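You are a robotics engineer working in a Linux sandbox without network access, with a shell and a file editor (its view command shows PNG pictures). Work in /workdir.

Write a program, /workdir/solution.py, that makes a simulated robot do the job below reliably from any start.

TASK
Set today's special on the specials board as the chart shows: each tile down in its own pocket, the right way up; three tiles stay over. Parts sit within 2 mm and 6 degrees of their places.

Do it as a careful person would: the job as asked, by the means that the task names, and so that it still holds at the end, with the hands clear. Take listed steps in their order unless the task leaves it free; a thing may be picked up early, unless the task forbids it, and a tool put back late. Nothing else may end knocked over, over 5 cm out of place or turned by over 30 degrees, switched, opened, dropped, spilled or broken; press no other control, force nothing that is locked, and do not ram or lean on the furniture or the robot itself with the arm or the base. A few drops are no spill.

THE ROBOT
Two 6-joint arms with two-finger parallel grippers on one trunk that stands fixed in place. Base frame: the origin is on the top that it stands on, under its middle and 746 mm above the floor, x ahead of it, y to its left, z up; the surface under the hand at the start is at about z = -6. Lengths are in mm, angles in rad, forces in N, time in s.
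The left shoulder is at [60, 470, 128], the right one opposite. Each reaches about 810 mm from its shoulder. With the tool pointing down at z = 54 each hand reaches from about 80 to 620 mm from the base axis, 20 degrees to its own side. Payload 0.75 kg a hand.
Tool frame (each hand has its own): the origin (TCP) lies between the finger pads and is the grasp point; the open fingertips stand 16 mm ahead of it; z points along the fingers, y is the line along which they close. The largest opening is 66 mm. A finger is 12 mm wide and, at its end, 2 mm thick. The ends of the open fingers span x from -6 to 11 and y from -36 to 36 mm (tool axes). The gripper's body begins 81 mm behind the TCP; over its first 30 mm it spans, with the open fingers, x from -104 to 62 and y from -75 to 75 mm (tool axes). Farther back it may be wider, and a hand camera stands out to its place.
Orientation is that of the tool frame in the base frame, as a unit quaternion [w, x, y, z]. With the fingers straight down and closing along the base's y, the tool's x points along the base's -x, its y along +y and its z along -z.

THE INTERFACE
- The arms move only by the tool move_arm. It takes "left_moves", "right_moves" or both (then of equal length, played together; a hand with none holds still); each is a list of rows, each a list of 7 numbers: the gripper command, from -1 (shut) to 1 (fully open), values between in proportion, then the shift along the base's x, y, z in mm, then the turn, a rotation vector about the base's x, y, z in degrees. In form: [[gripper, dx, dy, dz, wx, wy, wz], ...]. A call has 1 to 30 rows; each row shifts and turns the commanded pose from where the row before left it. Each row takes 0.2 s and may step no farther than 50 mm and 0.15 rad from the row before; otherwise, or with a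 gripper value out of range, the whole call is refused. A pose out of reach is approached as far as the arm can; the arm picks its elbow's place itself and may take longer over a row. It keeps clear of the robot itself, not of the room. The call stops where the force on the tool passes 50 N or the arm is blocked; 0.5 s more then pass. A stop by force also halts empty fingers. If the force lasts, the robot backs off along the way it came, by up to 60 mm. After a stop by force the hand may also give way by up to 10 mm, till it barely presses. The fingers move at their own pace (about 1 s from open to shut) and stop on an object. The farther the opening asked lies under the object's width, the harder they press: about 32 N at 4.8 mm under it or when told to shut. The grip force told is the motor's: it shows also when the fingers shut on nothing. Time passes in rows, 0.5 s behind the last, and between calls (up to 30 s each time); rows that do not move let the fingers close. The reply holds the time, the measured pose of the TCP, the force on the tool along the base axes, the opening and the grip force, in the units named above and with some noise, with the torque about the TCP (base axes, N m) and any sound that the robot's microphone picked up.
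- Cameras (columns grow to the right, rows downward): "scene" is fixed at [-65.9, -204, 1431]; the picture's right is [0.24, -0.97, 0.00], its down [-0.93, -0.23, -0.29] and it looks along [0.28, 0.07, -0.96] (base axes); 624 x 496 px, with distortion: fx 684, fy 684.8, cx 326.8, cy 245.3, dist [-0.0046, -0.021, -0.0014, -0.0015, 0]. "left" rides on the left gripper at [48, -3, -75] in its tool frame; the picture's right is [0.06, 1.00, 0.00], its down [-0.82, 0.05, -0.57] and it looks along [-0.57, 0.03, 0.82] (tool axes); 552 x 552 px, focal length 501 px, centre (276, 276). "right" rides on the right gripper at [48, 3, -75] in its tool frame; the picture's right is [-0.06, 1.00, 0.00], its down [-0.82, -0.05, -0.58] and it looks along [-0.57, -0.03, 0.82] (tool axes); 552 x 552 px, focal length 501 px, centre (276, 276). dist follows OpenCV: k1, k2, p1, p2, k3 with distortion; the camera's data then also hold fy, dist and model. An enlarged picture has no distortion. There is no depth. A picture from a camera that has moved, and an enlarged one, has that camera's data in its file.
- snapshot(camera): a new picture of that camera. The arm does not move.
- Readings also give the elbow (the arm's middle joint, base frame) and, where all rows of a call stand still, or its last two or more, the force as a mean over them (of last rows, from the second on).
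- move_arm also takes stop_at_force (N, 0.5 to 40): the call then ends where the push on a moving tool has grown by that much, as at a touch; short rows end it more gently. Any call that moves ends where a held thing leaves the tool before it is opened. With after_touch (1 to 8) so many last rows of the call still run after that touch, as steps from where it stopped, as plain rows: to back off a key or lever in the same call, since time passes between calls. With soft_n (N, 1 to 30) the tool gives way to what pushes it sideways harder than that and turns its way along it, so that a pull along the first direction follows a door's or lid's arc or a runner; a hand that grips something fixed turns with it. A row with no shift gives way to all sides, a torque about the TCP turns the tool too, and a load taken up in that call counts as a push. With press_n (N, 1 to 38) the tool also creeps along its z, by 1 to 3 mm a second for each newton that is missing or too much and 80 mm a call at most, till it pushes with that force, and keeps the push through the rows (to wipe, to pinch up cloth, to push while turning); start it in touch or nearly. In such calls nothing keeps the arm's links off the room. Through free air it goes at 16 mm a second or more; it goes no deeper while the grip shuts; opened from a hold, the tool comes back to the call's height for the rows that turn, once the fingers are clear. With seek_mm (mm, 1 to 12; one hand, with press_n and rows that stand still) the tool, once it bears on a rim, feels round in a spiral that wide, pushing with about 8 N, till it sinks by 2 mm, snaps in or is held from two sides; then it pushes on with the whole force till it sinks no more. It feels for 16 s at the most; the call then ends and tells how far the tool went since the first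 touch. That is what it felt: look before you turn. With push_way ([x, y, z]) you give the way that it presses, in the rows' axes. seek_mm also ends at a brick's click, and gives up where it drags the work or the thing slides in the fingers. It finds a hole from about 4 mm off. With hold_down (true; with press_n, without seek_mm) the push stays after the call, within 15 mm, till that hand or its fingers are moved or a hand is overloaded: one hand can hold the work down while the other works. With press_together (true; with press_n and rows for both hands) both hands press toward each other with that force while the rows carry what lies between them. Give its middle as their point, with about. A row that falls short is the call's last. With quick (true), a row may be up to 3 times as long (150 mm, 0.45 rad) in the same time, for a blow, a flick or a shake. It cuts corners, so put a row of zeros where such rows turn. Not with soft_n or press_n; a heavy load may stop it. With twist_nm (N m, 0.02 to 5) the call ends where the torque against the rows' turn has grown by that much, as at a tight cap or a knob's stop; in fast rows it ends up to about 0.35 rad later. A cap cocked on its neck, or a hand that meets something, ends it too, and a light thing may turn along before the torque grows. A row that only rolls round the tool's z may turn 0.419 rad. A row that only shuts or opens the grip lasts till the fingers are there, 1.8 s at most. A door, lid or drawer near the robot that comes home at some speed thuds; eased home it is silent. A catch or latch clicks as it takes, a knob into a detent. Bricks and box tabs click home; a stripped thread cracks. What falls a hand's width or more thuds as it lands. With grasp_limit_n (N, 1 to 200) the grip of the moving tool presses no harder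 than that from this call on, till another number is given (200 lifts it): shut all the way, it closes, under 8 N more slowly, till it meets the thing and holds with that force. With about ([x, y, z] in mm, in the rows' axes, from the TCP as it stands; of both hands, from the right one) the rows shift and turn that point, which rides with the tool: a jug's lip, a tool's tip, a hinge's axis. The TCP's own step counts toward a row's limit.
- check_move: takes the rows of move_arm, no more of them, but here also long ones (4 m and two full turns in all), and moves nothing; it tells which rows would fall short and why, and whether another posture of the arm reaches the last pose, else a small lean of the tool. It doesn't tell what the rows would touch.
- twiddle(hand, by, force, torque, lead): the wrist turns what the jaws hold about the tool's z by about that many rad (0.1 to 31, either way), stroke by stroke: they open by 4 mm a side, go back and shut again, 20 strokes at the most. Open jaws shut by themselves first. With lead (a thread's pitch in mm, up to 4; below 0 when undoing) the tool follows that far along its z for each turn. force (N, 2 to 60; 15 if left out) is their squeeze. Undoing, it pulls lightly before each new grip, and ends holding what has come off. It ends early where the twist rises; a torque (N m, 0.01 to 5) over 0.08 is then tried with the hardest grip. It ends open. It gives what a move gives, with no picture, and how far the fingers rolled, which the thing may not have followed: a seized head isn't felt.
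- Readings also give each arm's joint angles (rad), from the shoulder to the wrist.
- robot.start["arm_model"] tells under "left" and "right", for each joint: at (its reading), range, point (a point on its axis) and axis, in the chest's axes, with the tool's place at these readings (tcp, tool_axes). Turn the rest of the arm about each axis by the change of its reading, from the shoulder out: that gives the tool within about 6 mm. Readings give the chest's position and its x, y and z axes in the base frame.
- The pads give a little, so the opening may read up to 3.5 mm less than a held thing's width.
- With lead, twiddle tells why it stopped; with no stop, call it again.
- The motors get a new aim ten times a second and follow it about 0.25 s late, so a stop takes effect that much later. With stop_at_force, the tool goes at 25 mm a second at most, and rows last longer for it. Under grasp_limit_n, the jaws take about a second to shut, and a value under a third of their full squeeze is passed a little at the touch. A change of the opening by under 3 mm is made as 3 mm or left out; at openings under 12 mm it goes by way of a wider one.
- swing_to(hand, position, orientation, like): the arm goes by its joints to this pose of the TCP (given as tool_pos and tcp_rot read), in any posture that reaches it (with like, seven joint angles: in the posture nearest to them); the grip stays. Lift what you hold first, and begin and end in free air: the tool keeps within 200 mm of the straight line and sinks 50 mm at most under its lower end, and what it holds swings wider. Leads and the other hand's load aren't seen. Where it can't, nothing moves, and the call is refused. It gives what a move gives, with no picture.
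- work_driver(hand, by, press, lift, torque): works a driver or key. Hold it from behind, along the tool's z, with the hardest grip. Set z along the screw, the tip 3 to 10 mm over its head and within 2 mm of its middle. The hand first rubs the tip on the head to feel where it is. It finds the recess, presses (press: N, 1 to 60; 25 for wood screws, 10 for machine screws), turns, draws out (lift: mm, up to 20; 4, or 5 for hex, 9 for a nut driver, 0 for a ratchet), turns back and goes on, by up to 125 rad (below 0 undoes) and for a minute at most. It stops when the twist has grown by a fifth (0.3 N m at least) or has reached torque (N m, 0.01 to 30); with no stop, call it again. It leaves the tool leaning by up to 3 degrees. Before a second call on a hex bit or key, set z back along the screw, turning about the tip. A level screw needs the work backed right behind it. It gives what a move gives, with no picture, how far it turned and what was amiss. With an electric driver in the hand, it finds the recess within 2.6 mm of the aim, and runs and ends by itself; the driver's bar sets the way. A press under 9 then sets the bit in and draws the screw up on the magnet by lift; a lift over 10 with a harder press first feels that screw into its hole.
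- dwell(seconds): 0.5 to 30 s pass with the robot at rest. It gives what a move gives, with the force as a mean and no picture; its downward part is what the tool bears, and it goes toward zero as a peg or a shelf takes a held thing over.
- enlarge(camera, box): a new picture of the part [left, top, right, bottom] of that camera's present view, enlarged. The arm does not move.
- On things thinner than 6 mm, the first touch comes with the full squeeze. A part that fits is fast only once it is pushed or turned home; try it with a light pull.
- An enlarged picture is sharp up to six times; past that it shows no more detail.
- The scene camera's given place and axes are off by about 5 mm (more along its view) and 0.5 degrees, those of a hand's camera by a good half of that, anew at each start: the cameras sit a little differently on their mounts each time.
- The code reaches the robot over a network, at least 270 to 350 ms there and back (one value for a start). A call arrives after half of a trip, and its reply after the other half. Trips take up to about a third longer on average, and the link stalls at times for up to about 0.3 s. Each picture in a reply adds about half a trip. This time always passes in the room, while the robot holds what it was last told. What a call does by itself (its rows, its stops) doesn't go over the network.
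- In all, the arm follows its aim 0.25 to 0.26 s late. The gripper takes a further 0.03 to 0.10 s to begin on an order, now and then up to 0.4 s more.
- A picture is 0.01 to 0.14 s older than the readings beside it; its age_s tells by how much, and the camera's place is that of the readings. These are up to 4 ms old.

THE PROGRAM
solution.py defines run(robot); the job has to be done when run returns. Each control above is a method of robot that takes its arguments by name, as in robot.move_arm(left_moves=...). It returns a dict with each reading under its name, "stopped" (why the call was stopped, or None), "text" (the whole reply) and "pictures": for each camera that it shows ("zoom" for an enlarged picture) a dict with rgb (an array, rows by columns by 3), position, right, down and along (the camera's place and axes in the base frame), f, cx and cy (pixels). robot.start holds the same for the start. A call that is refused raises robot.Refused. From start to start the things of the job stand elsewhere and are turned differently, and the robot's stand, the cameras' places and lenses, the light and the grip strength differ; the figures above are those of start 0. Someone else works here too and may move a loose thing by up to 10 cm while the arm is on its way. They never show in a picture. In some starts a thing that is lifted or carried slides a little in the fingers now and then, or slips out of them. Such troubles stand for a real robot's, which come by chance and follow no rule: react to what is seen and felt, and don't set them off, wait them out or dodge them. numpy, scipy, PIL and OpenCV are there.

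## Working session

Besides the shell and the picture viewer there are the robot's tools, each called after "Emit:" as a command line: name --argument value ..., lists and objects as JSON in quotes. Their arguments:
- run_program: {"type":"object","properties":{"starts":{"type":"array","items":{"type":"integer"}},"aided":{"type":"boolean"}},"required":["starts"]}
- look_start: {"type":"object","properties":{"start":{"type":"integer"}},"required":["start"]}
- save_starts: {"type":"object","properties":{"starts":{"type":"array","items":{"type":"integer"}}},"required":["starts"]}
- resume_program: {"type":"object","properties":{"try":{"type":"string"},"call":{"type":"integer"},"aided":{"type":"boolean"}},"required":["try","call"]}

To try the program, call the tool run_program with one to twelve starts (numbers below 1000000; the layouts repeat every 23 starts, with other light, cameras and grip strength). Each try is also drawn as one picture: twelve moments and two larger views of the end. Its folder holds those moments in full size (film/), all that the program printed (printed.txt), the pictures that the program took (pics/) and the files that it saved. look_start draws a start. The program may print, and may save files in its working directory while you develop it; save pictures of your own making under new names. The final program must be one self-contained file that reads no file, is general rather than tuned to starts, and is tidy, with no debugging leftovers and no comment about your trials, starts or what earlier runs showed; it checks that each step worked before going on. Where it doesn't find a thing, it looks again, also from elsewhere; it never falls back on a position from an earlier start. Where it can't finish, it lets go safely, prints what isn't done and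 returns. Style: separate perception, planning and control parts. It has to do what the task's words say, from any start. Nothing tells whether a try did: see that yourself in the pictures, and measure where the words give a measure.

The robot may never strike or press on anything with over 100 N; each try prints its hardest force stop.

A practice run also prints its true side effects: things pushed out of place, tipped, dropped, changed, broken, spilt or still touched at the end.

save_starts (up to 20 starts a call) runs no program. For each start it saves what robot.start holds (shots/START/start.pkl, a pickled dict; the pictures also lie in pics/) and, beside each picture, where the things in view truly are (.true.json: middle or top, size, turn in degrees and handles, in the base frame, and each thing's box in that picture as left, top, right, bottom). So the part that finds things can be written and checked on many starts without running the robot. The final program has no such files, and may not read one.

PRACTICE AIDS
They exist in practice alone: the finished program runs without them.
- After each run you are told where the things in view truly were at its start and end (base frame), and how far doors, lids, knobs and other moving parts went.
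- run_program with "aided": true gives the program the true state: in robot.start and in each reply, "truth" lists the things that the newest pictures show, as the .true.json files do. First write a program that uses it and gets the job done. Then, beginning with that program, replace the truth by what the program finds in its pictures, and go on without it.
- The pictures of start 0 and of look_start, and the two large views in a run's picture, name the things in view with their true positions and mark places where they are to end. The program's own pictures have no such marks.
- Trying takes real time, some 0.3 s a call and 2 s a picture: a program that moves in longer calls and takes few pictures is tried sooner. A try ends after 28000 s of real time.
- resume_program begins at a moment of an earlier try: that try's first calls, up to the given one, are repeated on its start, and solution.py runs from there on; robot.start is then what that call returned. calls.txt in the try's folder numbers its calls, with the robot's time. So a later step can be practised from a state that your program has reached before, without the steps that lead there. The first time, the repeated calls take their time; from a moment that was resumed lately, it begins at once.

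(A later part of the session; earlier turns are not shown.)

```bash
cd /workdir; cat > dev/stats2.py <<'E'
import json,pickle,numpy as np,collections
for i in range(23):
    for c in ['scene','left','right']:
        th=json.load(open(f'shots/{i}/pics/000_{c}.true.json'))['things']
        if c=='scene' or i<2: print(i,c,dict(collections.Counter(t['name'] for t in th)), [ (t['name'],t['centre'],t['yaw']) for t in th if t['size'][0]==280])
E
python3 dev/stats2.py; python3 - <<'E'
import pickle,numpy as np,cv2
ims=[]
for i in [1,2,3,4,8,11]:
    d=pickle.load(open(f'/workdir/shots/{i}/start.pkl','rb'))
    ims.append(d['pictures']['right' if i%2 else 'left']['rgb'][::-1,::-1,::-1])
cv2.imwrite('/workdir/view/h.png',np.vstack([np.hstack(ims[:3]),np.hstack(ims[3:])]))
E
fc-list | head -30; python3 -c "import matplotlib" ; pip list 2>/dev/null
```

```text
0 scene {'specials board': 1, 'letter tile': 11, 'price tile': 4} []
0 left {'specials board': 1, 'letter tile': 11, 'price tile': 4} []
0 right {'specials board': 1, 'letter tile': 11, 'price tile': 4} []
1 scene {'specials board': 1, 'letter tile': 10, 'price tile': 4, 'spare letter tile': 1} []
1 left {'specials board': 1, 'letter tile': 10, 'price tile': 4, 'spare letter tile': 1} []
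1 right {'specials board': 1, 'letter tile': 10, 'price tile': 4, 'spare letter tile': 1} []
2 scene {'specials board': 1, 'letter tile': 11, 'price tile': 4} []
3 scene {'specials board': 1, 'letter tile': 11, 'price tile': 4} []
4 scene {'specials board': 1, 'letter tile': 10, 'price tile': 4, 'spare letter tile': 1} []
5 scene {'specials board': 1, 'letter tile': 10, 'price tile': 4, 'spare price tile': 1} []
6 scene {'specials board': 1, 'letter tile': 11, 'price tile': 4} []
7 scene {'specials board': 1, 'letter tile': 9, 'price tile': 4, 'spare letter tile': 1, 'tile board': 1} [('tile board', [306.0, -274.0, 4.0], -99.0)]
8 scene {'specials board': 1, 'letter tile': 10, 'price tile': 4, 'spare letter tile': 1} []
9 scene {'specials board': 1, 'letter tile': 11, 'price tile': 4} []
10 scene {'specials board': 1, 'letter tile': 11, 'price tile': 4} []
11 scene {'specials board': 1, 'letter tile': 10, 'price tile': 4, 'spare letter tile': 1} []
12 scene {'specials board': 1, 'letter tile': 10, 'price tile': 3, 'spare letter tile': 1, 'tile board': 1} [('tile board', [335.0, 305.0, -4.0], -80.0)]
13 scene {'specials board': 1, 'letter tile': 11, 'price tile': 3, 'spare letter tile': 1} []
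14 scene {'specials board': 1, 'letter tile': 11, 'price tile': 4} []
15 scene {'specials board': 1, 'letter tile': 10, 'price tile': 3, 'spare letter tile': 1, 'tile board': 1} [('tile board', [424.0, -303.0, -2.0], -89.0)]
16 scene {'specials board': 1, 'letter tile': 11, 'price tile': 4} []
17 scene {'specials board': 1, 'letter tile': 10, 'price tile': 4, 'spare letter tile': 1} []
18 scene {'specials board': 1, 'letter tile': 11, 'price tile': 4} []
19 scene {'specials board': 1, 'letter tile': 11, 'price tile': 4} []
20 scene {'specials board': 1, 'letter tile': 11, 'price tile': 3, 'spare letter tile': 1} []
21 scene {'specials board': 1, 'letter tile': 10, 'price tile': 4, 'spare letter tile': 1} []
22 scene {'specials board': 1, 'letter tile': 11, 'price tile': 4} []bash: fc-list: command not found
Traceback (most recent call last):
  File "<string>", line 1, in <module>
    import matplotlib
ModuleNotFoundError: No module named 'matplotlib'
```

View /workdir/view/h.png

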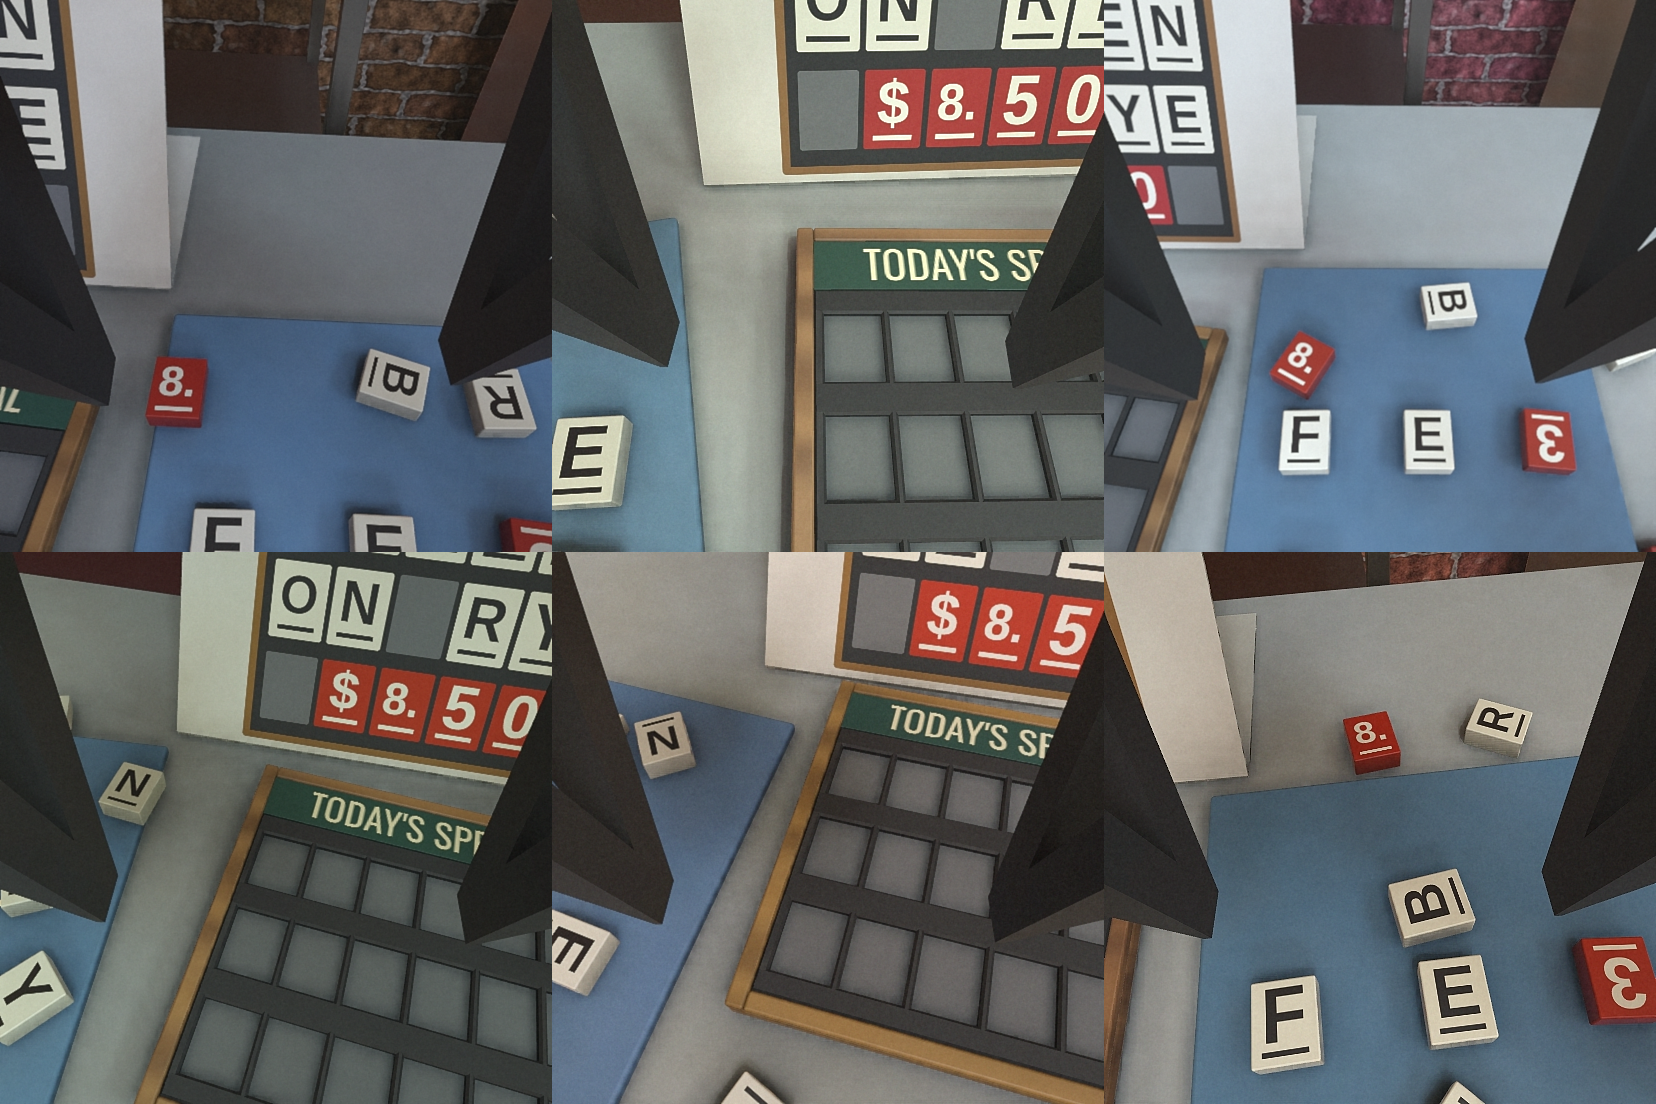

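```bash
cd /workdir; cat > solution.py <<'E'
import pickle, time
import numpy as np
from scipy.spatial.transform import Rotation as Rot

LOG=[]
def rot(q): return Rot.from_quat([q[1],q[2],q[3],q[0]])
DOWN=Rot.from_matrix([[-1,0,0],[0,1,0],[0,0,-1]])
def run(robot):
    last=[robot.start]
    cmd={h:(np.array(robot.start[h+'_tool_pos']),rot(robot.start[h+'_tcp_rot'])) for h in('left','right')}
    def call(name,tag='',**kw):
        t=time.time()
        r=getattr(robot,name)(**kw)
        LOG.append((name,tag,kw,r,{h:(cmd[h][0].copy(),cmd[h][1].as_matrix()) for h in cmd}))
        if len(LOG)<8 : print(name,round(time.time()-t,2),list(r.keys()),{k:v['rgb'].shape for k,v in r['pictures'].items()},r['text'])
        return r
    def go(h,p,R,g=1,tag='',step=40):
        p=np.array(p,float)
        d=p-cmd[h][0]; w=(R*cmd[h][1].inv()).as_rotvec()
        n=int(max(1,np.ceil(np.linalg.norm(d)/step),np.ceil(np.linalg.norm(w)/0.14)))
        cmd[h]=(p,R)
        r=call('move_arm',tag,**{h+'_moves':[[g,*(d/n),*np.degrees(w/n)]]*n})
        print(h,tag,'t',r['clock'],'cmd',p.round(1),'err',(np.array(r[h+'_tool_pos'])-p).round(1),np.degrees((rot(r[h+'_tcp_rot'])*R.inv()).as_rotvec()).round(1),'F',r[h+'_contact_force'],r['stopped'])
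        return r
    Z=lambda a:Rot.from_euler('z',a,degrees=True)*DOWN
    go('left',[120,250,300],Z(-70))
    go('right',[120,-250,300],Z(70))
    call('snapshot',camera='scene')
    call('enlarge',camera='scene',box=[215,160,385,315])
    call('enlarge',camera='scene',box=[230,20,410,180])
    call('enlarge',camera='scene',box=[50,110,260,320])
    call('enlarge',camera='scene',box=[340,150,550,360])
    for h,s in (('left',1),('right',-1)):
        for p,a in (([260,-24,200],0),([300,-24,120],0),([360,-24+s*100,170],-90*s),([360,-24+s*50,80],-90*s)):
            go(h,p,Z(a))
            call('snapshot',camera=h)
        p=cmd[h][0].copy();R=cmd[h][1]
        for ax in range(3):
            for st in [1]*6+[-1]*12+[1]*6:
                p[ax]+=st
                go(h,p,R,tag='step%d'%ax)
        for g in (0.3,-1):
            go(h,p,R,g=g)
            call('snapshot',camera=h)
        go(h,[300,s*100,250],Z(-s*70))
        go(h,[120,s*250,300],Z(-s*70))
    pickle.dump((robot.start,LOG),open('log.pkl','wb'))
E
```

```text
(no output)
```

Emit:
run_program --starts '[0]' --aided true

```text
start 0: the program ran to its end; ended at 205 s after 179 calls; force stops 0; side effects: none; picture: runs/004_start0/film.png
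truly, at the start (base frame, mm): specials board middle [370.0, -24.0, 4.0], turned -88.0 degrees; letter tile middle [258.0, 358.0, 12.0], turned 150.0 degrees; letter tile middle [449.0, 289.0, 12.0], turned -94.0 degrees; letter tile middle [294.0, -235.0, 12.0], turned -6.0 degrees; letter tile middle [531.0, -346.0, 12.0], turned -26.0 degrees; letter tile middle [322.0, 178.0, 12.0], turned -128.0 degrees; letter tile middle [415.0, 201.0, 12.0], turned 35.0 degrees; letter tile middle [176.0, 251.0, 8.0], turned 30.0 degrees; letter tile middle [300.0, -329.0, 12.0], turned -98.0 degrees; letter tile middle [581.0, -435.0, 7.0], turned 57.0 degrees; letter tile middle [192.0, 144.0, 8.0], turned 66.0 degrees; letter tile middle [392.0, -313.0, 12.0], turned -89.0 degrees; price tile middle [312.0, -501.0, 2.0], turned 32.0 degrees; price tile middle [538.0, -267.0, 12.0], turned -29.0 degrees; price tile middle [454.0, 353.0, 12.0], turned -78.0 degrees; price tile middle [354.0, 297.0, 12.0], turned -172.0 degrees
truly, at the end (base frame, mm): specials board middle [370.0, -24.0, 4.0], turned -88.0 degrees; letter tile middle [258.0, 358.0, 12.0], turned 150.0 degrees; letter tile middle [449.0, 289.0, 12.0], turned -94.0 degrees; letter tile middle [294.0, -235.0, 12.0], turned -6.0 degrees; letter tile middle [531.0, -346.0, 12.0], turned -26.0 degrees; letter tile middle [322.0, 178.0, 12.0], turned -128.0 degrees; letter tile middle [415.0, 201.0, 12.0], turned 35.0 degrees; letter tile middle [176.0, 251.0, 8.0], turned 30.0 degrees; letter tile middle [300.0, -329.0, 12.0], turned -98.0 degrees; letter tile middle [581.0, -435.0, 7.0], turned 57.0 degrees; letter tile middle [192.0, 144.0, 8.0], turned 66.0 degrees; letter tile middle [392.0, -313.0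, 12.0], turned -89.0 degrees; price tile middle [312.0, -501.0, 2.0], turned 32.0 degrees; price tile middle [538.0, -267.0, 12.0], turned -29.0 degrees; price tile middle [454.0, 353.0, 12.0], turned -78.0 degrees; price tile middle [354.0, 297.0, 12.0], turned -172.0 degrees
.2  0. ] F [-4.0, -5.0, -3.9] None
right step2 t 176.0 cmd [360. -74.  85.] err [-2.5 -5.4 -9.7] [-1.2  2.2  0. ] F [-4.0, -5.9, -2.4] None
right step2 t 177.1 cmd [360. -74.  86.] err [-2.4 -5.2 -9.8] [-1.2  2.2  0. ] F [-3.7, -5.4, -3.0] None
right step2 t 178.2 cmd [360. -74.  85.] err [-2.4 -5.2 -8.6] [-1.2  2.2  0. ] F [-3.7, -5.1, -2.4] None
right step2 t 179.3 cmd [360. -74.  84.] err [-2.3 -5.1 -7.6] [-1.2  2.2  0. ] F [-2.7, -3.5, -1.4] None
right step2 t 180.3 cmd [360. -74.  83.] err [-1.8 -4.3 -6.8] [-1.   2.1  0. ] F [-0.9, -0.3, -1.2] None
right step2 t 181.4 cmd [360. -74.  82.] err [-1.5 -3.9 -5.8] [-0.9  2.   0. ] F [1.8, 0.8, -0.5] None
right step2 t 182.5 cmd [360. -74.  81.] err [-1.1 -3.5 -4.8] [-0.7  1.9  0. ] F [0.4, -0.8, 0.3] None
right step2 t 183.6 cmd [360. -74.  80.] err [-0.7 -3.1 -4.2] [-0.6  1.7  0. ] F [2.6, 4.3, 1.6] None
right step2 t 184.7 cmd [360. -74.  79.] err [-0.6 -3.  -3.2] [-0.6  1.7  0. ] F [3.6, 4.1, 0.7] None
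right step2 t 185.8 cmd [360. -74.  78.] err [-0.2 -2.3 -2.2] [-0.3  1.6  0. ] F [5.0, 4.7, 2.2] None
right step2 t 186.9 cmd [360. -74.  77.] err [-0.1 -2.2 -1.5] [-0.3  1.5  0. ] F [2.5, 2.5, 1.9] None
right step2 t 187.9 cmd [360. -74.  76.] err [ 0.2 -1.8 -0.5] [-0.2  1.4  0. ] F [2.1, 3.9, 2.5] None
right step2 t 189.0 cmd [360. -74.  75.] err [ 0.3 -1.8 -0.1] [-0.1  1.4  0. ] F [1.7, 2.8, 2.8] None
right step2 t 190.1 cmd [360. -74.  74.] err [ 0.4 -1.9  0. ] [-0.1  1.4  0. ] F [2.8, 3.8, 3.0] None
right step2 t 191.2 cmd [360. -74.  75.] err [ 0.4 -1.9 -1.1] [-0.1  1.4  0. ] F [2.7, 2.0, 2.2] None
right step2 t 192.3 cmd [360. -74.  76.] err [ 0.  -2.4 -2.1] [-0.2  1.5  0. ] F [0.8, 0.2, 0.9] None
right step2 t 193.4 cmd [360. -74.  77.] err [-0.6 -2.9 -3. ] [-0.4  1.5  0. ] F [-0.7, -0.4, 0.3] None
right step2 t 194.4 cmd [360. -74.  78.] err [-0.6 -3.  -4. ] [-0.4  1.5  0. ] F [0.1, 0.2, -0.1] None
right step2 t 195.5 cmd [360. -74.  79.] err [-1.3 -3.6 -4.9] [-0.6  1.8  0. ] F [-0.9, -1.7, -0.4] None
right step2 t 196.6 cmd [360. -74.  80.] err [-1.4 -3.7 -5.9] [-0.6  1.8  0. ] F [-0.5, -0.5, -0.5] None
right  t 198.1 cmd [360. -74.  80.] err [-1.1 -4.2 -5.9] [-0.8  1.8  0. ] F [-1.8, -2.4, -1.3] None
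right  t 200.3 cmd [360. -74.  80.] err [-1.4 -4.  -5.9] [-0.7  1.9  0. ] F [-2.8, -3.2, -1.0] None
right  t 202.8 cmd [ 300. -100.  250.] err [  2.3  -0.6 -12.7] [-1.1  2.  -0.1] F [0.2, -1.7, -4.9] None
right  t 204.9 cmd [ 120. -250.  300.] err [2.7 3.  4.2] [0.6 0.8 0. ] F [3.3, 5.2, 4.1] None
```

```bash
cd /workdir/runs/004_start0; ls . pics film; head -120 printed.txt | cut -c1-420 | grep -v '^right_\|^left_\|^chest\|^truth' | head -40; grep '^left ' printed.txt | cut -c1-120 | head -82
```

```text
.:
calls.txt
film
film.png
log.pkl
pics
printed.txt
solution.py

film:
00_0s.png
01_11s.png
02_28s.png
03_45s.png
04_61s.png
05_78s.png
06_89s.png
07_107s.png
08_129s.png
09_152s.png
10_179s.png
11_205s.png

pics:
000_left.json
000_left.png
000_right.json
000_right.png
000_scene.json
000_scene.png
004_scene.json
004_scene.png
005_zoom.json
005_zoom.png
006_zoom.json
006_zoom.png
007_zoom.json
007_zoom.png
008_zoom.json
008_zoom.png
011_left.json
011_left.png
013_left.json
013_left.png
016_left.json
016_left.png
018_left.json
018_left.png
107_left.json
107_left.png
109_left.json
109_left.png
114_right.json
114_right.png
116_right.json
116_right.png
119_right.json
119_right.png
121_right.json
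121_right.png
204_right.json
204_right.png
207_right.json
207_right.png
move_arm 1.53 ['stopped', 'text', 'clock', 'left_tool_pos', 'left_tcp_rot', 'left_contact_force', 'left_torque', 'left_finger_gap', 'left_grip_force', 'left_joint angles', 'left_elbow', 'right_tool_pos', 'right_tcp_rot', 'right_contact_force', 'right_torque', 'right_finger_gap', 'right_grip_force', 'right_joint angles', 'right_elbow', "left joints allow a turn about the tool's z of", 'chest position', 'chest axes', '
left joints allow a turn about the tool's z of: [2.967, -2.967]
left  t 2.5 cmd [120. 250. 300.] err [ 2.3 -1.2  8.2] [-0.6  0.9  1. ] F [1.5, -5.2, 4.8] None
move_arm 1.66 ['stopped', 'text', 'clock', 'left_tool_pos', 'left_tcp_rot', 'left_contact_force', 'left_torque', 'left_finger_gap', 'left_grip_force', 'left_joint angles', 'left_elbow', 'right_tool_pos', 'right_tcp_rot', 'right_contact_force', 'right_torque', 'right_finger_gap', 'right_grip_force', 'right_joint angles', 'right_elbow', "right joints allow a turn about the tool's z of", 'chest position', 'chest axes', 
right joints allow a turn about the tool's z of: [2.967, -3.142]
right  t 5.4 cmd [ 120. -250.  300.] err [1.7 0.7 3.4] [ 0.4  0.6 -0.8] F [1.3, 5.1, 4.7] None
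snapshot 1.02 ['stopped', 'text', 'taken', 'truth', 'pictures'] {'scene': (496, 624, 3)} taken
enlarge 0.8 ['stopped', 'text', '3.21 times; it has an f, cx and cy of its own', 'truth', 'pictures'] {'zoom': (497, 624, 3)} 3.21 times; it has an f, cx and cy of its own
enlarge 0.73 ['stopped', 'text', '3.11 times; it has an f, cx and cy of its own', 'truth', 'pictures'] {'zoom': (497, 624, 3)} 3.11 times; it has an f, cx and cy of its own
enlarge 0.73 ['stopped', 'text', '2.37 times; it has an f, cx and cy of its own', 'truth', 'pictures'] {'zoom': (497, 624, 3)} 2.37 times; it has an f, cx and cy of its own
enlarge 0.84 ['stopped', 'text', '2.36 times; it has an f, cx and cy of its own', 'truth', 'pictures'] {'zoom': (497, 624, 3)} 2.36 times; it has an f, cx and cy of its own
left  t 10.9 cmd [260. -24. 200.] err [-4.4  2.2  0.5] [ 0.3 -0.3 -0.9] F [-7.1, 16.1, -7.3] None
left  t 13.1 cmd [300. -24. 120.] err [-4.   1.7  3. ] [-0.3 -0.6 -0.2] F [2.2, -5.9, 3.1] None
left  t 16.9 cmd [360.  76. 170.] err [-2.  -0.8 -6.3] [1.1 2.5 0.3] F [6.8, -10.2, 0.8] None
left  t 19.0 cmd [360.  26.  80.] err [-2.9  6.2  1.9] [0.6 2.1 0.2] F [-6.7, 10.7, -0.9] None
left step0 t 20.6 cmd [361.  26.  80.] err [-3.4  5.1  1.3] [0.4 2.  0.2] F [-8.1, 12.6, -2.3] None
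left step0 t 21.8 cmd [362.  26.  80.] err [-4.1  4.8  0.9] [0.4 2.  0.2] F [-9.9, 12.9, -1.7] None
left step0 t 22.9 cmd [363.  26.  80.] err [-4.5  4.3  1.6] [0.4 2.  0.2] F [-8.5, 12.9, -1.2] None
left step0 t 23.9 cmd [364.  26.  80.] err [-5.1  3.5  0.7] [0.5 2.1 0.2] F [-9.2, 13.2, -1.4] None
left step0 t 25.0 cmd [365.  26.  80.] err [-5.6  3.4  0.9] [ 0.5  2.1 -0. ] F [-9.1, 12.7, -2.5] None
left step0 t 26.1 cmd [366.  26.  80.] err [-6.   3.3  1.2] [ 0.5  2.1 -0. ] F [-9.7, 12.5, -2.2] None
left step0 t 27.2 cmd [365.  26.  80.] err [-4.9  3.2  1.5] [ 0.5  2.1 -0. ] F [-9.5, 13.0, -1.8] None
left step0 t 28.3 cmd [364.  26.  80.] err [-3.9  3.1  1.5] [ 0.4  2.  -0. ] F [-1.3, 2.0, 0.7] None
left step0 t 29.4 cmd [363.  26.  80.] err [-2.8  3.   1.4] [ 0.4  2.  -0. ] F [-1.1, 0.1, 1.5] None
left step0 t 30.5 cmd [362.  26.  80.] err [-1.2  2.4  1.4] [0.2 1.9 0.2] F [2.0, -3.7, 1.7] None
left step0 t 31.6 cmd [361.  26.  80.] err [-0.2  2.4  0.9] [0.2 1.9 0.2] F [4.9, -6.8, 2.7] None
left step0 t 32.7 cmd [360.  26.  80.] err [-0.4  3.6 -2.1] [0.5 2.1 0.2] F [6.3, -9.2, 1.4] None
left step0 t 33.8 cmd [359.  26.  80.] err [ 0.6  3.7 -2.4] [0.5 2.1 0.2] F [7.3, -9.5, 1.2] None
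left step0 t 34.9 cmd [358.  26.  80.] err [ 0.9  4.5 -4.6] [0.7 2.2 0.2] F [8.0, -11.8, 0.0] None
left step0 t 36.0 cmd [357.  26.  80.] err [ 1.4  4.8 -5.7] [0.8 2.3 0.2] F [6.8, -7.7, -1.7] None
left step0 t 37.1 cmd [356.  26.  80.] err [ 2.1  5.5 -6.6] [0.9 2.3 0.2] F [8.5, -12.6, 0.8] None
left step0 t 38.2 cmd [355.  26.  80.] err [ 1.3  4.6 -8. ] [1.  2.4 0.2] F [9.5, -14.1, 0.2] None
left step0 t 39.3 cmd [354.  26.  80.] err [ 1.1  5.2 -8. ] [1.  2.4 0.2] F [10.5, -14.2, -0.4] None
left step0 t 40.4 cmd [355.  26.  80.] err [ 0.1  5.2 -8. ] [1.  2.4 0.2] F [9.5, -12.1, -0.5] None
left step0 t 41.5 cmd [356.  26.  80.] err [-1.2  5.6 -7.9] [1.1 2.5 0.2] F [0.4, 0.6, -2.2] None
left step0 t 42.8 cmd [357.  26.  80.] err [-2.3  5.7 -7.9] [1.2 2.5 0.2] F [0.6, -0.9, -3.5] None
left step0 t 43.9 cmd [358.  26.  80.] err [-3.4  5.5 -6.8] [1.2 2.5 0.2] F [-4.8, 7.5, -3.3] None
left step0 t 45.0 cmd [359.  26.  80.] err [-4.1  4.9 -5.8] [1.1 2.5 0.2] F [-5.1, 7.0, -4.3] None
left step0 t 46.1 cmd [360.  26.  80.] err [-5.   4.8 -5.6] [1.  2.4 0.2] F [-5.1, 7.9, -2.7] None
left step1 t 47.2 cmd [360.  27.  80.] err [-5.   3.8 -5.6] [1.  2.4 0.2] F [-4.6, 6.1, -2.8] None
left joints allow a turn about the tool's z of: [2.967, -2.967]
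left  t 2.5 cmd [120. 250. 300.] err [ 2.3 -1.2  8.2] [-0.6  0.9  1. ] F [1.5, -5.2, 4.8] None
left  t 10.9 cmd [260. -24. 200.] err [-4.4  2.2  0.5] [ 0.3 -0.3 -0.9] F [-7.1, 16.1, -7.3] None
left  t 13.1 cmd [300. -24. 120.] err [-4.   1.7  3. ] [-0.3 -0.6 -0.2] F [2.2, -5.9, 3.1] None
left  t 16.9 cmd [360.  76. 170.] err [-2.  -0.8 -6.3] [1.1 2.5 0.3] F [6.8, -10.2, 0.8] None
left  t 19.0 cmd [360.  26.  80.] err [-2.9  6.2  1.9] [0.6 2.1 0.2] F [-6.7, 10.7, -0.9] None
left step0 t 20.6 cmd [361.  26.  80.] err [-3.4  5.1  1.3] [0.4 2.  0.2] F [-8.1, 12.6, -2.3] None
left step0 t 21.8 cmd [362.  26.  80.] err [-4.1  4.8  0.9] [0.4 2.  0.2] F [-9.9, 12.9, -1.7] None
left step0 t 22.9 cmd [363.  26.  80.] err [-4.5  4.3  1.6] [0.4 2.  0.2] F [-8.5, 12.9, -1.2] None
left step0 t 23.9 cmd [364.  26.  80.] err [-5.1  3.5  0.7] [0.5 2.1 0.2] F [-9.2, 13.2, -1.4] None
left step0 t 25.0 cmd [365.  26.  80.] err [-5.6  3.4  0.9] [ 0.5  2.1 -0. ] F [-9.1, 12.7, -2.5] None
left step0 t 26.1 cmd [366.  26.  80.] err [-6.   3.3  1.2] [ 0.5  2.1 -0. ] F [-9.7, 12.5, -2.2] None
left step0 t 27.2 cmd [365.  26.  80.] err [-4.9  3.2  1.5] [ 0.5  2.1 -0. ] F [-9.5, 13.0, -1.8] None
left step0 t 28.3 cmd [364.  26.  80.] err [-3.9  3.1  1.5] [ 0.4  2.  -0. ] F [-1.3, 2.0, 0.7] None
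left step0 t 29.4 cmd [363.  26.  80.] err [-2.8  3.   1.4] [ 0.4  2.  -0. ] F [-1.1, 0.1, 1.5] None
left step0 t 30.5 cmd [362.  26.  80.] err [-1.2  2.4  1.4] [0.2 1.9 0.2] F [2.0, -3.7, 1.7] None
left step0 t 31.6 cmd [361.  26.  80.] err [-0.2  2.4  0.9] [0.2 1.9 0.2] F [4.9, -6.8, 2.7] None
left step0 t 32.7 cmd [360.  26.  80.] err [-0.4  3.6 -2.1] [0.5 2.1 0.2] F [6.3, -9.2, 1.4] None
left step0 t 33.8 cmd [359.  26.  80.] err [ 0.6  3.7 -2.4] [0.5 2.1 0.2] F [7.3, -9.5, 1.2] None
left step0 t 34.9 cmd [358.  26.  80.] err [ 0.9  4.5 -4.6] [0.7 2.2 0.2] F [8.0, -11.8, 0.0] None
left step0 t 36.0 cmd [357.  26.  80.] err [ 1.4  4.8 -5.7] [0.8 2.3 0.2] F [6.8, -7.7, -1.7] None
left step0 t 37.1 cmd [356.  26.  80.] err [ 2.1  5.5 -6.6] [0.9 2.3 0.2] F [8.5, -12.6, 0.8] None
left step0 t 38.2 cmd [355.  26.  80.] err [ 1.3  4.6 -8. ] [1.  2.4 0.2] F [9.5, -14.1, 0.2] None
left step0 t 39.3 cmd [354.  26.  80.] err [ 1.1  5.2 -8. ] [1.  2.4 0.2] F [10.5, -14.2, -0.4] None
left step0 t 40.4 cmd [355.  26.  80.] err [ 0.1  5.2 -8. ] [1.  2.4 0.2] F [9.5, -12.1, -0.5] None
left step0 t 41.5 cmd [356.  26.  80.] err [-1.2  5.6 -7.9] [1.1 2.5 0.2] F [0.4, 0.6, -2.2] None
left step0 t 42.8 cmd [357.  26.  80.] err [-2.3  5.7 -7.9] [1.2 2.5 0.2] F [0.6, -0.9, -3.5] None
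left step0 t 43.9 cmd [358.  26.  80.] err [-3.4  5.5 -6.8] [1.2 2.5 0.2] F [-4.8, 7.5, -3.3] None
left step0 t 45.0 cmd [359.  26.  80.] err [-4.1  4.9 -5.8] [1.1 2.5 0.2] F [-5.1, 7.0, -4.3] None
left step0 t 46.1 cmd [360.  26.  80.] err [-5.   4.8 -5.6] [1.  2.4 0.2] F [-5.1, 7.9, -2.7] None
left step1 t 47.2 cmd [360.  27.  80.] err [-5.   3.8 -5.6] [1.  2.4 0.2] F [-4.6, 6.1, -2.8] None
left step1 t 48.3 cmd [360.  28.  80.] err [-5.   2.7 -5.6] [1.  2.4 0.2] F [-1.4, 1.7, -1.6] None
left step1 t 49.4 cmd [360.  29.  80.] err [-4.1  1.5 -6.3] [0.8 2.3 0.2] F [8.2, -11.6, 1.2] None
left step1 t 50.5 cmd [360.  30.  80.] err [-3.7  1.1 -6.4] [0.8 2.3 0.2] F [8.0, -12.4, 0.1] None
left step1 t 51.6 cmd [360.  31.  80.] err [-4.2  1.1 -8.1] [ 1.1  2.5 -0. ] F [9.6, -14.4, -0.3] None
left step1 t 52.6 cmd [360.  32.  80.] err [-4.5  1.3 -7.8] [1.  2.4 0.2] F [9.1, -15.0, 0.0] None
left step1 t 53.7 cmd [360.  31.  80.] err [-4.6  2.6 -7.8] [1.1 2.5 0.2] F [2.3, -3.8, -3.0] None
left step1 t 54.8 cmd [360.  30.  80.] err [-4.7  4.3 -7.7] [ 1.1  2.6 -0. ] F [-2.3, 1.4, -3.4] None
left step1 t 55.9 cmd [360.  29.  80.] err [-4.9  4.9 -7.3] [ 1.1  2.6 -0. ] F [-5.0, 5.2, -3.1] None
left step1 t 57.0 cmd [360.  28.  80.] err [-4.4  5.3 -6.1] [ 1.1  2.5 -0. ] F [-5.3, 5.2, -3.5] None
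left step1 t 58.0 cmd [360.  27.  80.] err [-3.9  5.6 -4. ] [ 0.9  2.3 -0. ] F [-6.5, 7.2, -3.4] None
left step1 t 59.1 cmd [360.  26.  80.] err [-3.3  5.4 -1.4] [ 0.7  2.2 -0. ] F [-7.8, 10.4, -2.8] None
left step1 t 60.2 cmd [360.  25.  80.] err [-2.6  5.6  0. ] [ 0.5  2.1 -0. ] F [-7.5, 11.6, -2.3] None
left step1 t 61.3 cmd [360.  24.  80.] err [-2.1  5.8  1.8] [ 0.3  2.1 -0. ] F [-9.3, 12.7, -1.9] None
left step1 t 62.4 cmd [360.  23.  80.] err [-1.6  6.1  1.3] [ 0.3  2.1 -0. ] F [-8.3, 13.3, -1.1] None
left step1 t 63.5 cmd [360.  22.  80.] err [-1.3  6.7  0.6] [ 0.5  2.1 -0. ] F [-8.8, 13.8, -1.3] None
left step1 t 64.6 cmd [360.  21.  80.] err [-0.5  6.9  0.9] [0.3 2.1 0.2] F [-8.3, 13.1, -2.7] None
left step1 t 65.7 cmd [360.  20.  80.] err [-0.5  7.8  1. ] [0.3 2.1 0.2] F [-9.4, 13.1, -1.7] None
left step1 t 66.8 cmd [360.  21.  80.] err [-0.5  6.8  1. ] [0.3 2.1 0.2] F [-9.2, 14.3, -1.6] None
left step1 t 67.8 cmd [360.  22.  80.] err [-0.5  5.8  1. ] [0.3 2.1 0.2] F [-4.5, 8.6, -1.6] None
left step1 t 68.9 cmd [360.  23.  80.] err [-0.4  4.6  1. ] [0.4 2.  0.2] F [0.6, -0.6, 1.1] None
left step1 t 70.0 cmd [360.  24.  80.] err [-0.3  3.4 -0.2] [0.3 1.9 0.2] F [5.1, -7.7, 2.2] None
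left step1 t 71.0 cmd [360.  25.  80.] err [-0.5  2.9 -0.8] [0.3 1.9 0.2] F [4.0, -7.3, 1.6] None
left step1 t 72.3 cmd [360.  26.  80.] err [-1.1  2.8 -2.9] [0.6 2.2 0.2] F [6.9, -10.0, 1.3] None
left step2 t 73.4 cmd [360.  26.  81.] err [-1.1  2.9 -3.9] [0.6 2.2 0.2] F [6.9, -10.8, 1.0] None
left step2 t 74.5 cmd [360.  26.  82.] err [-1.2  3.  -5.1] [0.6 2.2 0.2] F [7.5, -11.3, 0.4] None
left step2 t 75.6 cmd [360.  26.  83.] err [-1.9  4.  -6.1] [0.9 2.3 0.2] F [1.1, -1.3, -2.3] None
left step2 t 76.7 cmd [360.  26.  84.] err [-2.2  4.4 -7.1] [1.1 2.5 0.2] F [0.1, -1.1, -2.9] None
left step2 t 77.8 cmd [360.  26.  85.] err [-2.3  4.5 -8.1] [1.1 2.5 0.2] F [2.1, -2.8, -2.0] None
left step2 t 78.9 cmd [360.  26.  86.] err [-2.3  4.5 -9.1] [1.1 2.5 0.2] F [0.9, -2.8, -1.9] None
left step2 t 80.0 cmd [360.  26.  85.] err [-2.3  4.5 -8.1] [1.1 2.5 0.2] F [2.3, -3.1, -2.8] None
left step2 t 81.1 cmd [360.  26.  84.] err [-2.2  4.4 -7.1] [1.1 2.5 0.2] F [4.9, -8.0, -0.8] None
left step2 t 82.2 cmd [360.  26.  83.] err [-2.   4.1 -6.1] [1.  2.4 0.2] F [5.6, -7.5, -0.4] None
left step2 t 83.3 cmd [360.  26.  82.] err [-1.8  3.9 -5.1] [0.9 2.3 0.2] F [4.3, -5.3, 0.1] None
left step2 t 84.4 cmd [360.  26.  81.] err [-1.7  3.3 -4.5] [0.7 2.3 0.2] F [8.0, -11.0, 0.6] None
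left step2 t 85.5 cmd [360.  26.  80.] err [-1.6  3.3 -3.5] [0.7 2.3 0.2] F [4.1, -6.1, 0.3] None
left step2 t 86.6 cmd [360.  26.  79.] err [-1.4  2.9 -2.6] [0.6 2.2 0.2] F [5.5, -9.0, 1.3] None
left step2 t 87.7 cmd [360.  26.  78.] err [-1.6  3.2 -3.7] [0.7 2.2 0.2] F [3.8, -4.9, 0.8] None
left step2 t 88.8 cmd [360.  26.  77.] err [-1.6  3.2 -2.7] [0.7 2.2 0.2] F [4.1, -6.0, 0.6] None
left step2 t 89.9 cmd [360.  26.  76.] err [-1.2  2.7 -1.7] [0.5 2.1 0.2] F [5.3, -7.7, 1.1] None
left step2 t 90.9 cmd [360.  26.  75.] err [-1.5  3.1 -2.2] [0.5 2.1 0.2] F [6.9, -9.4, 1.8] None
left step2 t 92.2 cmd [360.  26.  74.] err [-1.2  2.7 -1.2] [0.4 2.  0.2] F [5.3, -7.8, 1.1] None
left step2 t 93.2 cmd [360.  26.  75.] err [-1.6  3.1 -3.1] [0.6 2.1 0.2] F [3.3, -3.2, -1.1] None
left step2 t 94.3 cmd [360.  26.  76.] err [-1.9  3.6 -4.1] [0.7 2.2 0.2] F [0.1, -1.3, -1.1] None
left step2 t 95.4 cmd [360.  26.  77.] err [-2.   3.9 -5. ] [0.6 2.3 0.2] F [2.2, -4.5, -0.8] None
left step2 t 96.5 cmd [360.  26.  78.] err [-2.5  4.6 -6.4] [1.  2.4 0.2] F [-2.5, 4.0, -2.0] None
left step2 t 97.5 cmd [360.  26.  79.] err [-2.8  5.  -7.4] [1.1 2.5 0.2] F [-1.7, 3.8, -3.5] None
left step2 t 98.6 cmd [360.  26.  80.] err [-3.5  5.5 -8.1] [1.1 2.6 0.2] F [-3.5, 3.9, -3.4] None
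left  t 100.1 cmd [360.  26.  80.] err [-3.4  5.4 -8.1] [1.1 2.6 0.2] F [-1.0, 1.3, -2.6] None
left  t 102.3 cmd [360.  26.  80.] err [-3.4  5.3 -8.1] [1.1 2.6 0.2] F [-1.6, 1.4, -2.9] None
left  t 104.8 cmd [300. 100. 250.] err [ 2.   0.9 -7.8] [ 0.8  2.2 -0. ] F [-0.1, 1.4, -3.7] None
left  t 106.8 cmd [120. 250. 300.] err [ 0.8 -2.2  8.4] [-0.7  1.  -0. ] F [3.2, -4.4, 4.4] None
```

```bash
cd /workdir/runs/004_start0/pics; cat 005_zoom.json; echo; python3 - <<'E'
import cv2,numpy as np
r=lambda n:cv2.imread(n)
cv2.imwrite('/workdir/view/a.png',np.vstack([np.hstack([r('005_zoom.png'),r('006_zoom.png')]),np.hstack([r('007_zoom.png'),cv2.resize(r('004_scene.png'),(624,497))])]))
f=lambda n:r(n)[::-1,::-1]
cv2.imwrite('/workdir/view/b.png',np.vstack([np.hstack([f('011_left.png'),f('013_left.png'),f('016_left.png')]),np.hstack([f('018_left.png'),f('107_left.png'),f('109_left.png')])]))
E
head -20 ../calls.txt | cut -c1-200
```

```text
{"position": [-65.9, -204.0, 1431.0], "right": [0.2359, -0.9718, 0.0], "down": [-0.9293, -0.2256, -0.2923], "along": [0.2841, 0.069, -0.9563], "f": 2192.9, "cx": 397.7, "cy": 273.1, "age_s": 0.024}
1 2.5 s move_arm
2 5.4 s move_arm
3 5.8 s snapshot
4 6.3 s enlarge
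5 6.9 s enlarge
6 7.5 s enlarge
7 8.0 s enlarge
8 10.9 s move_arm
9 11.3 s snapshot
10 13.1 s move_arm
11 13.4 s snapshot
12 16.9 s move_arm
13 17.2 s snapshot
14 19.0 s move_arm
15 19.4 s snapshot
16 20.6 s move_arm
17 21.8 s move_arm
18 22.9 s move_arm
19 23.9 s move_arm
20 25.0 s move_arm
```

View /workdir/view/a.png

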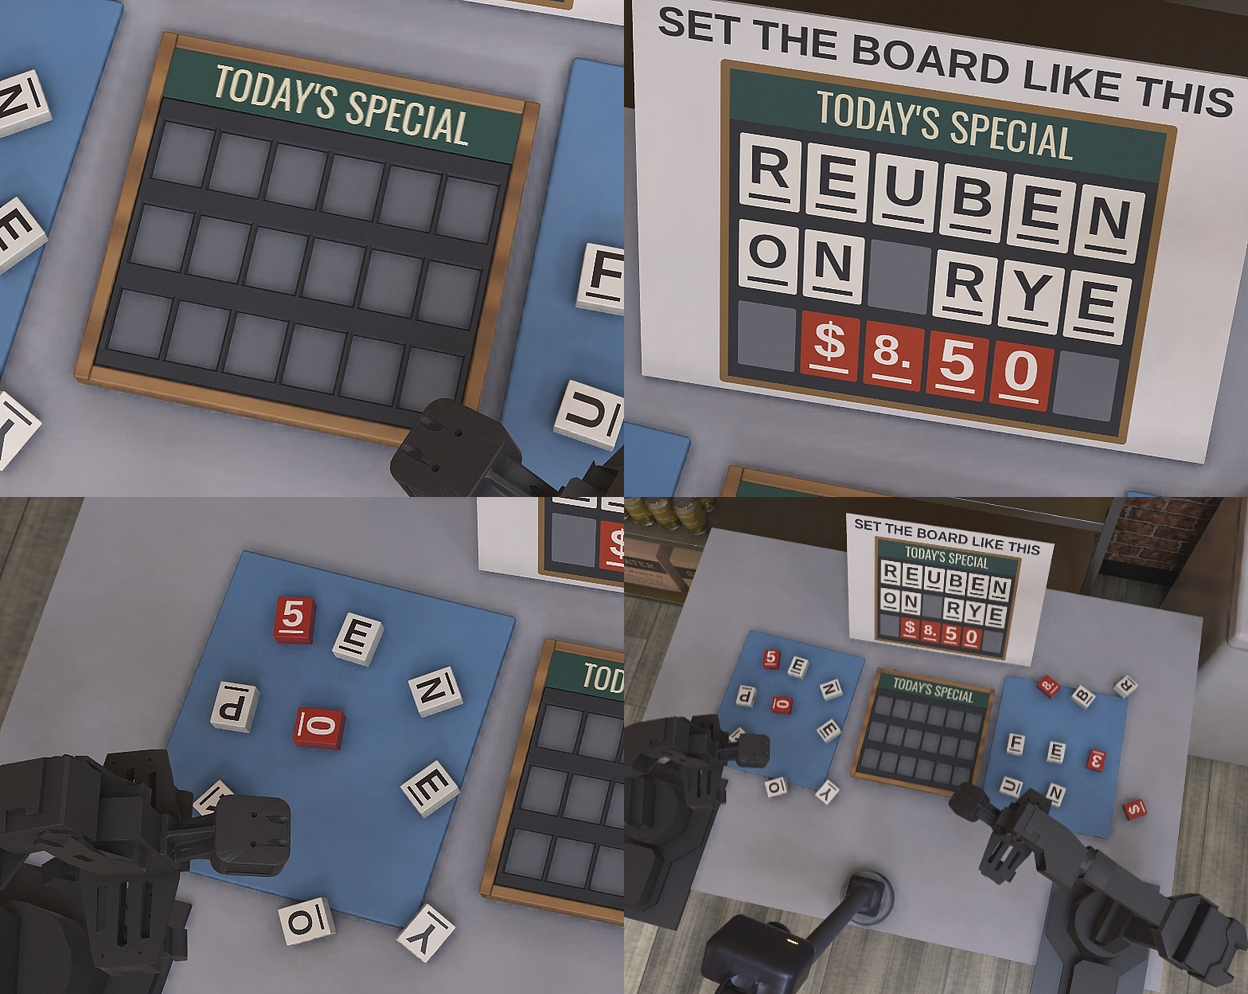

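View /workdir/view/b.png

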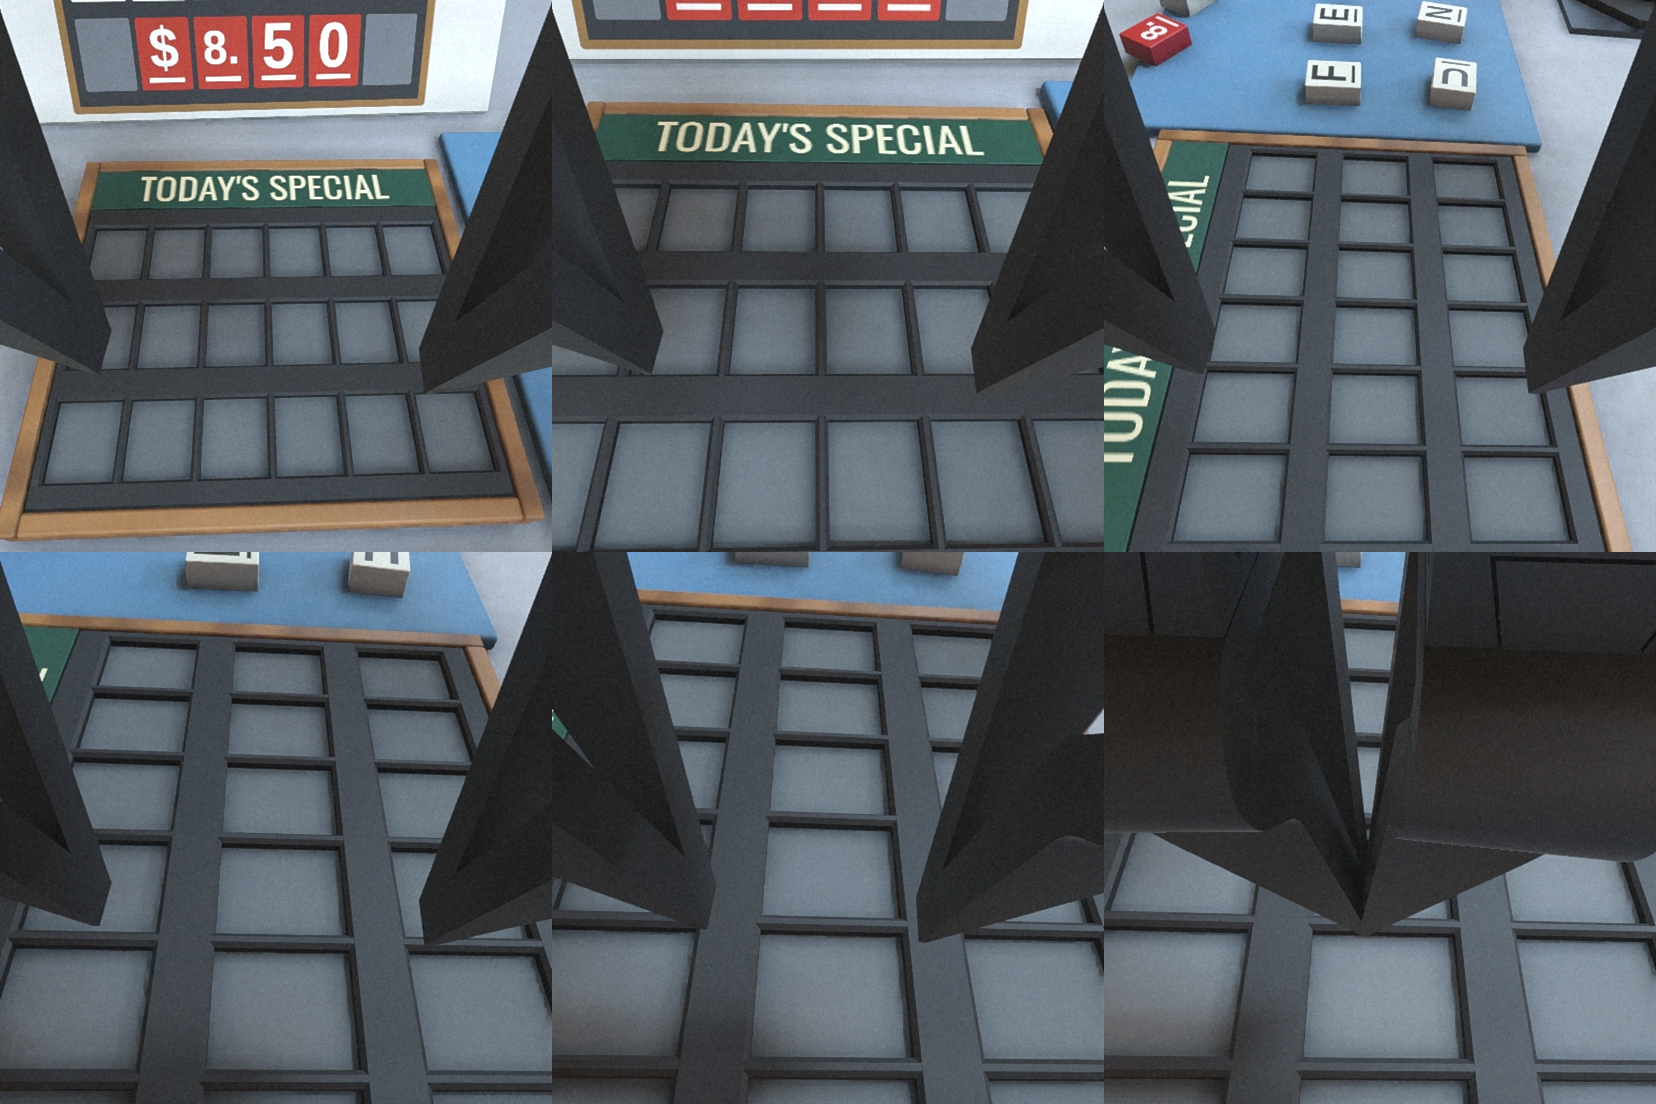

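```bash
cd /workdir; cat > dev/geo0.py <<'E'
import pickle,numpy as np,cv2
st,LOG=pickle.load(open('runs/004_start0/log.pkl','rb'))
pics=[(n,list(r['pictures'].items())[0]) for n,t,kw,r,c in LOG if r['pictures']]
z=pics[1][1][1]
def proj(p,P):
    d=P-p['position']; return np.stack([p['cx']+p['f']*(d@p['right'])/(d@p['along']),p['cy']+p['f']*(d@p['down'])/(d@p['along'])],-1)
a=np.radians(-88);ex=np.array([np.cos(a),np.sin(a),0]);ey=np.array([-np.sin(a),np.cos(a),0])
s=3
u,v=np.meshgrid(np.arange(-160*s,160*s)/s,-np.arange(-160*s,160*s)/s)
P=np.array([370,-24,12.])+u[...,None]*ex+v[...,None]*ey
m=proj(z,P).astype(np.float32)
im=cv2.remap(z['rgb'],m[...,0],m[...,1],cv2.INTER_CUBIC)
g=cv2.cvtColor(im,cv2.COLOR_RGB2GRAY).astype(float)
from scipy.signal import find_peaks
def edges(prof,th=2):
    d=np.gradient(prof);pk,_=find_peaks(abs(d),height=th);return [(round(k/s-160,1),int(d[k])) for k in pk]
print(edges(g[500:540].mean(0)))
print(edges(g[:,525:555].mean(1)))
c=pics[8][1][1]['rgb'][::-1,::-1][260:552,130:422]
c=cv2.resize((255*(c/255.)**0.6).astype(np.uint8),(960,960),interpolation=cv2.INTER_CUBIC)
cv2.imwrite('view/a.png',np.hstack([im,c])[:,:,::-1])
E
python3 dev/geo0.py | sed 's/np.float64//g'
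```

```text
[((-159.3), 15), ((-123.0), -2), ((-121.0), -4), ((-119.7), 12), ((-109.7), -29), ((-108.3), 19), ((-105.0), -6), ((-103.3), -10), ((-102.3), 23), ((-101.3), -4), ((-70.0), -2), ((-69.0), 3), ((-68.0), -22), ((-67.0), 12), ((-65.0), -2), ((-63.7), -7), ((-62.7), 21), ((-29.3), 2), ((-28.0), -19), ((-27.0), 12), ((-25.3), -3), ((-24.0), -4), ((-23.0), 19), ((-21.7), -3), ((9.3), -2), ((10.7), 2), ((11.7), -19), ((13.0), 10), ((14.7), -2), ((16.0), -4), ((17.0), 19), ((18.0), -3), ((49.0), -2), ((51.7), -17), ((52.7), 10), ((54.7), -2), ((55.7), -3), ((56.7), 16), ((89.3), -2), ((91.7), -15), ((92.7), 10), ((95.3), -3), ((96.3), 14), ((97.7), -2), ((128.7), -2), ((131.3), -13), ((132.7), 8), ((135.3), 2), ((136.3), -11), ((138.0), 14), ((148.0), -5)]
[((-126.7), -3), ((-124.0), -4), ((-123.0), 11), ((-121.7), -2), ((-116.3), -2), ((-115.0), 8), ((-113.3), -16), ((-112.0), 4), ((-108.0), -4), ((-106.3), 20), ((-105.0), 6), ((-104.0), -12), ((-98.0), 3), ((-95.7), -6), ((-93.3), -5), ((-89.7), 18), ((-88.7), -2), ((-85.7), 10), ((-84.3), -4), ((-83.0), -17), ((-81.7), 3), ((-77.0), 6), ((-76.0), -21), ((-74.7), 16), ((-61.3), 3), ((-59.0), -14), ((-58.0), 18), ((-56.7), -3), ((-17.0), 3), ((-16.0), -15), ((-15.0), 11), ((1.0), 2), ((2.7), -12), ((4.0), 17), ((5.0), -3), ((46.0), -15), ((47.0), 12), ((48.0), -2), ((64.7), -13), ((65.7), 18), ((66.7), -2), ((105.7), -2), ((108.0), -16), ((109.0), 14), ((110.0), -2), ((119.3), -7), ((121.7), 21), ((130.0), 8), ((131.3), -10), ((133.7), -5), ((135.0), 14), ((136.0), -3)]
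```

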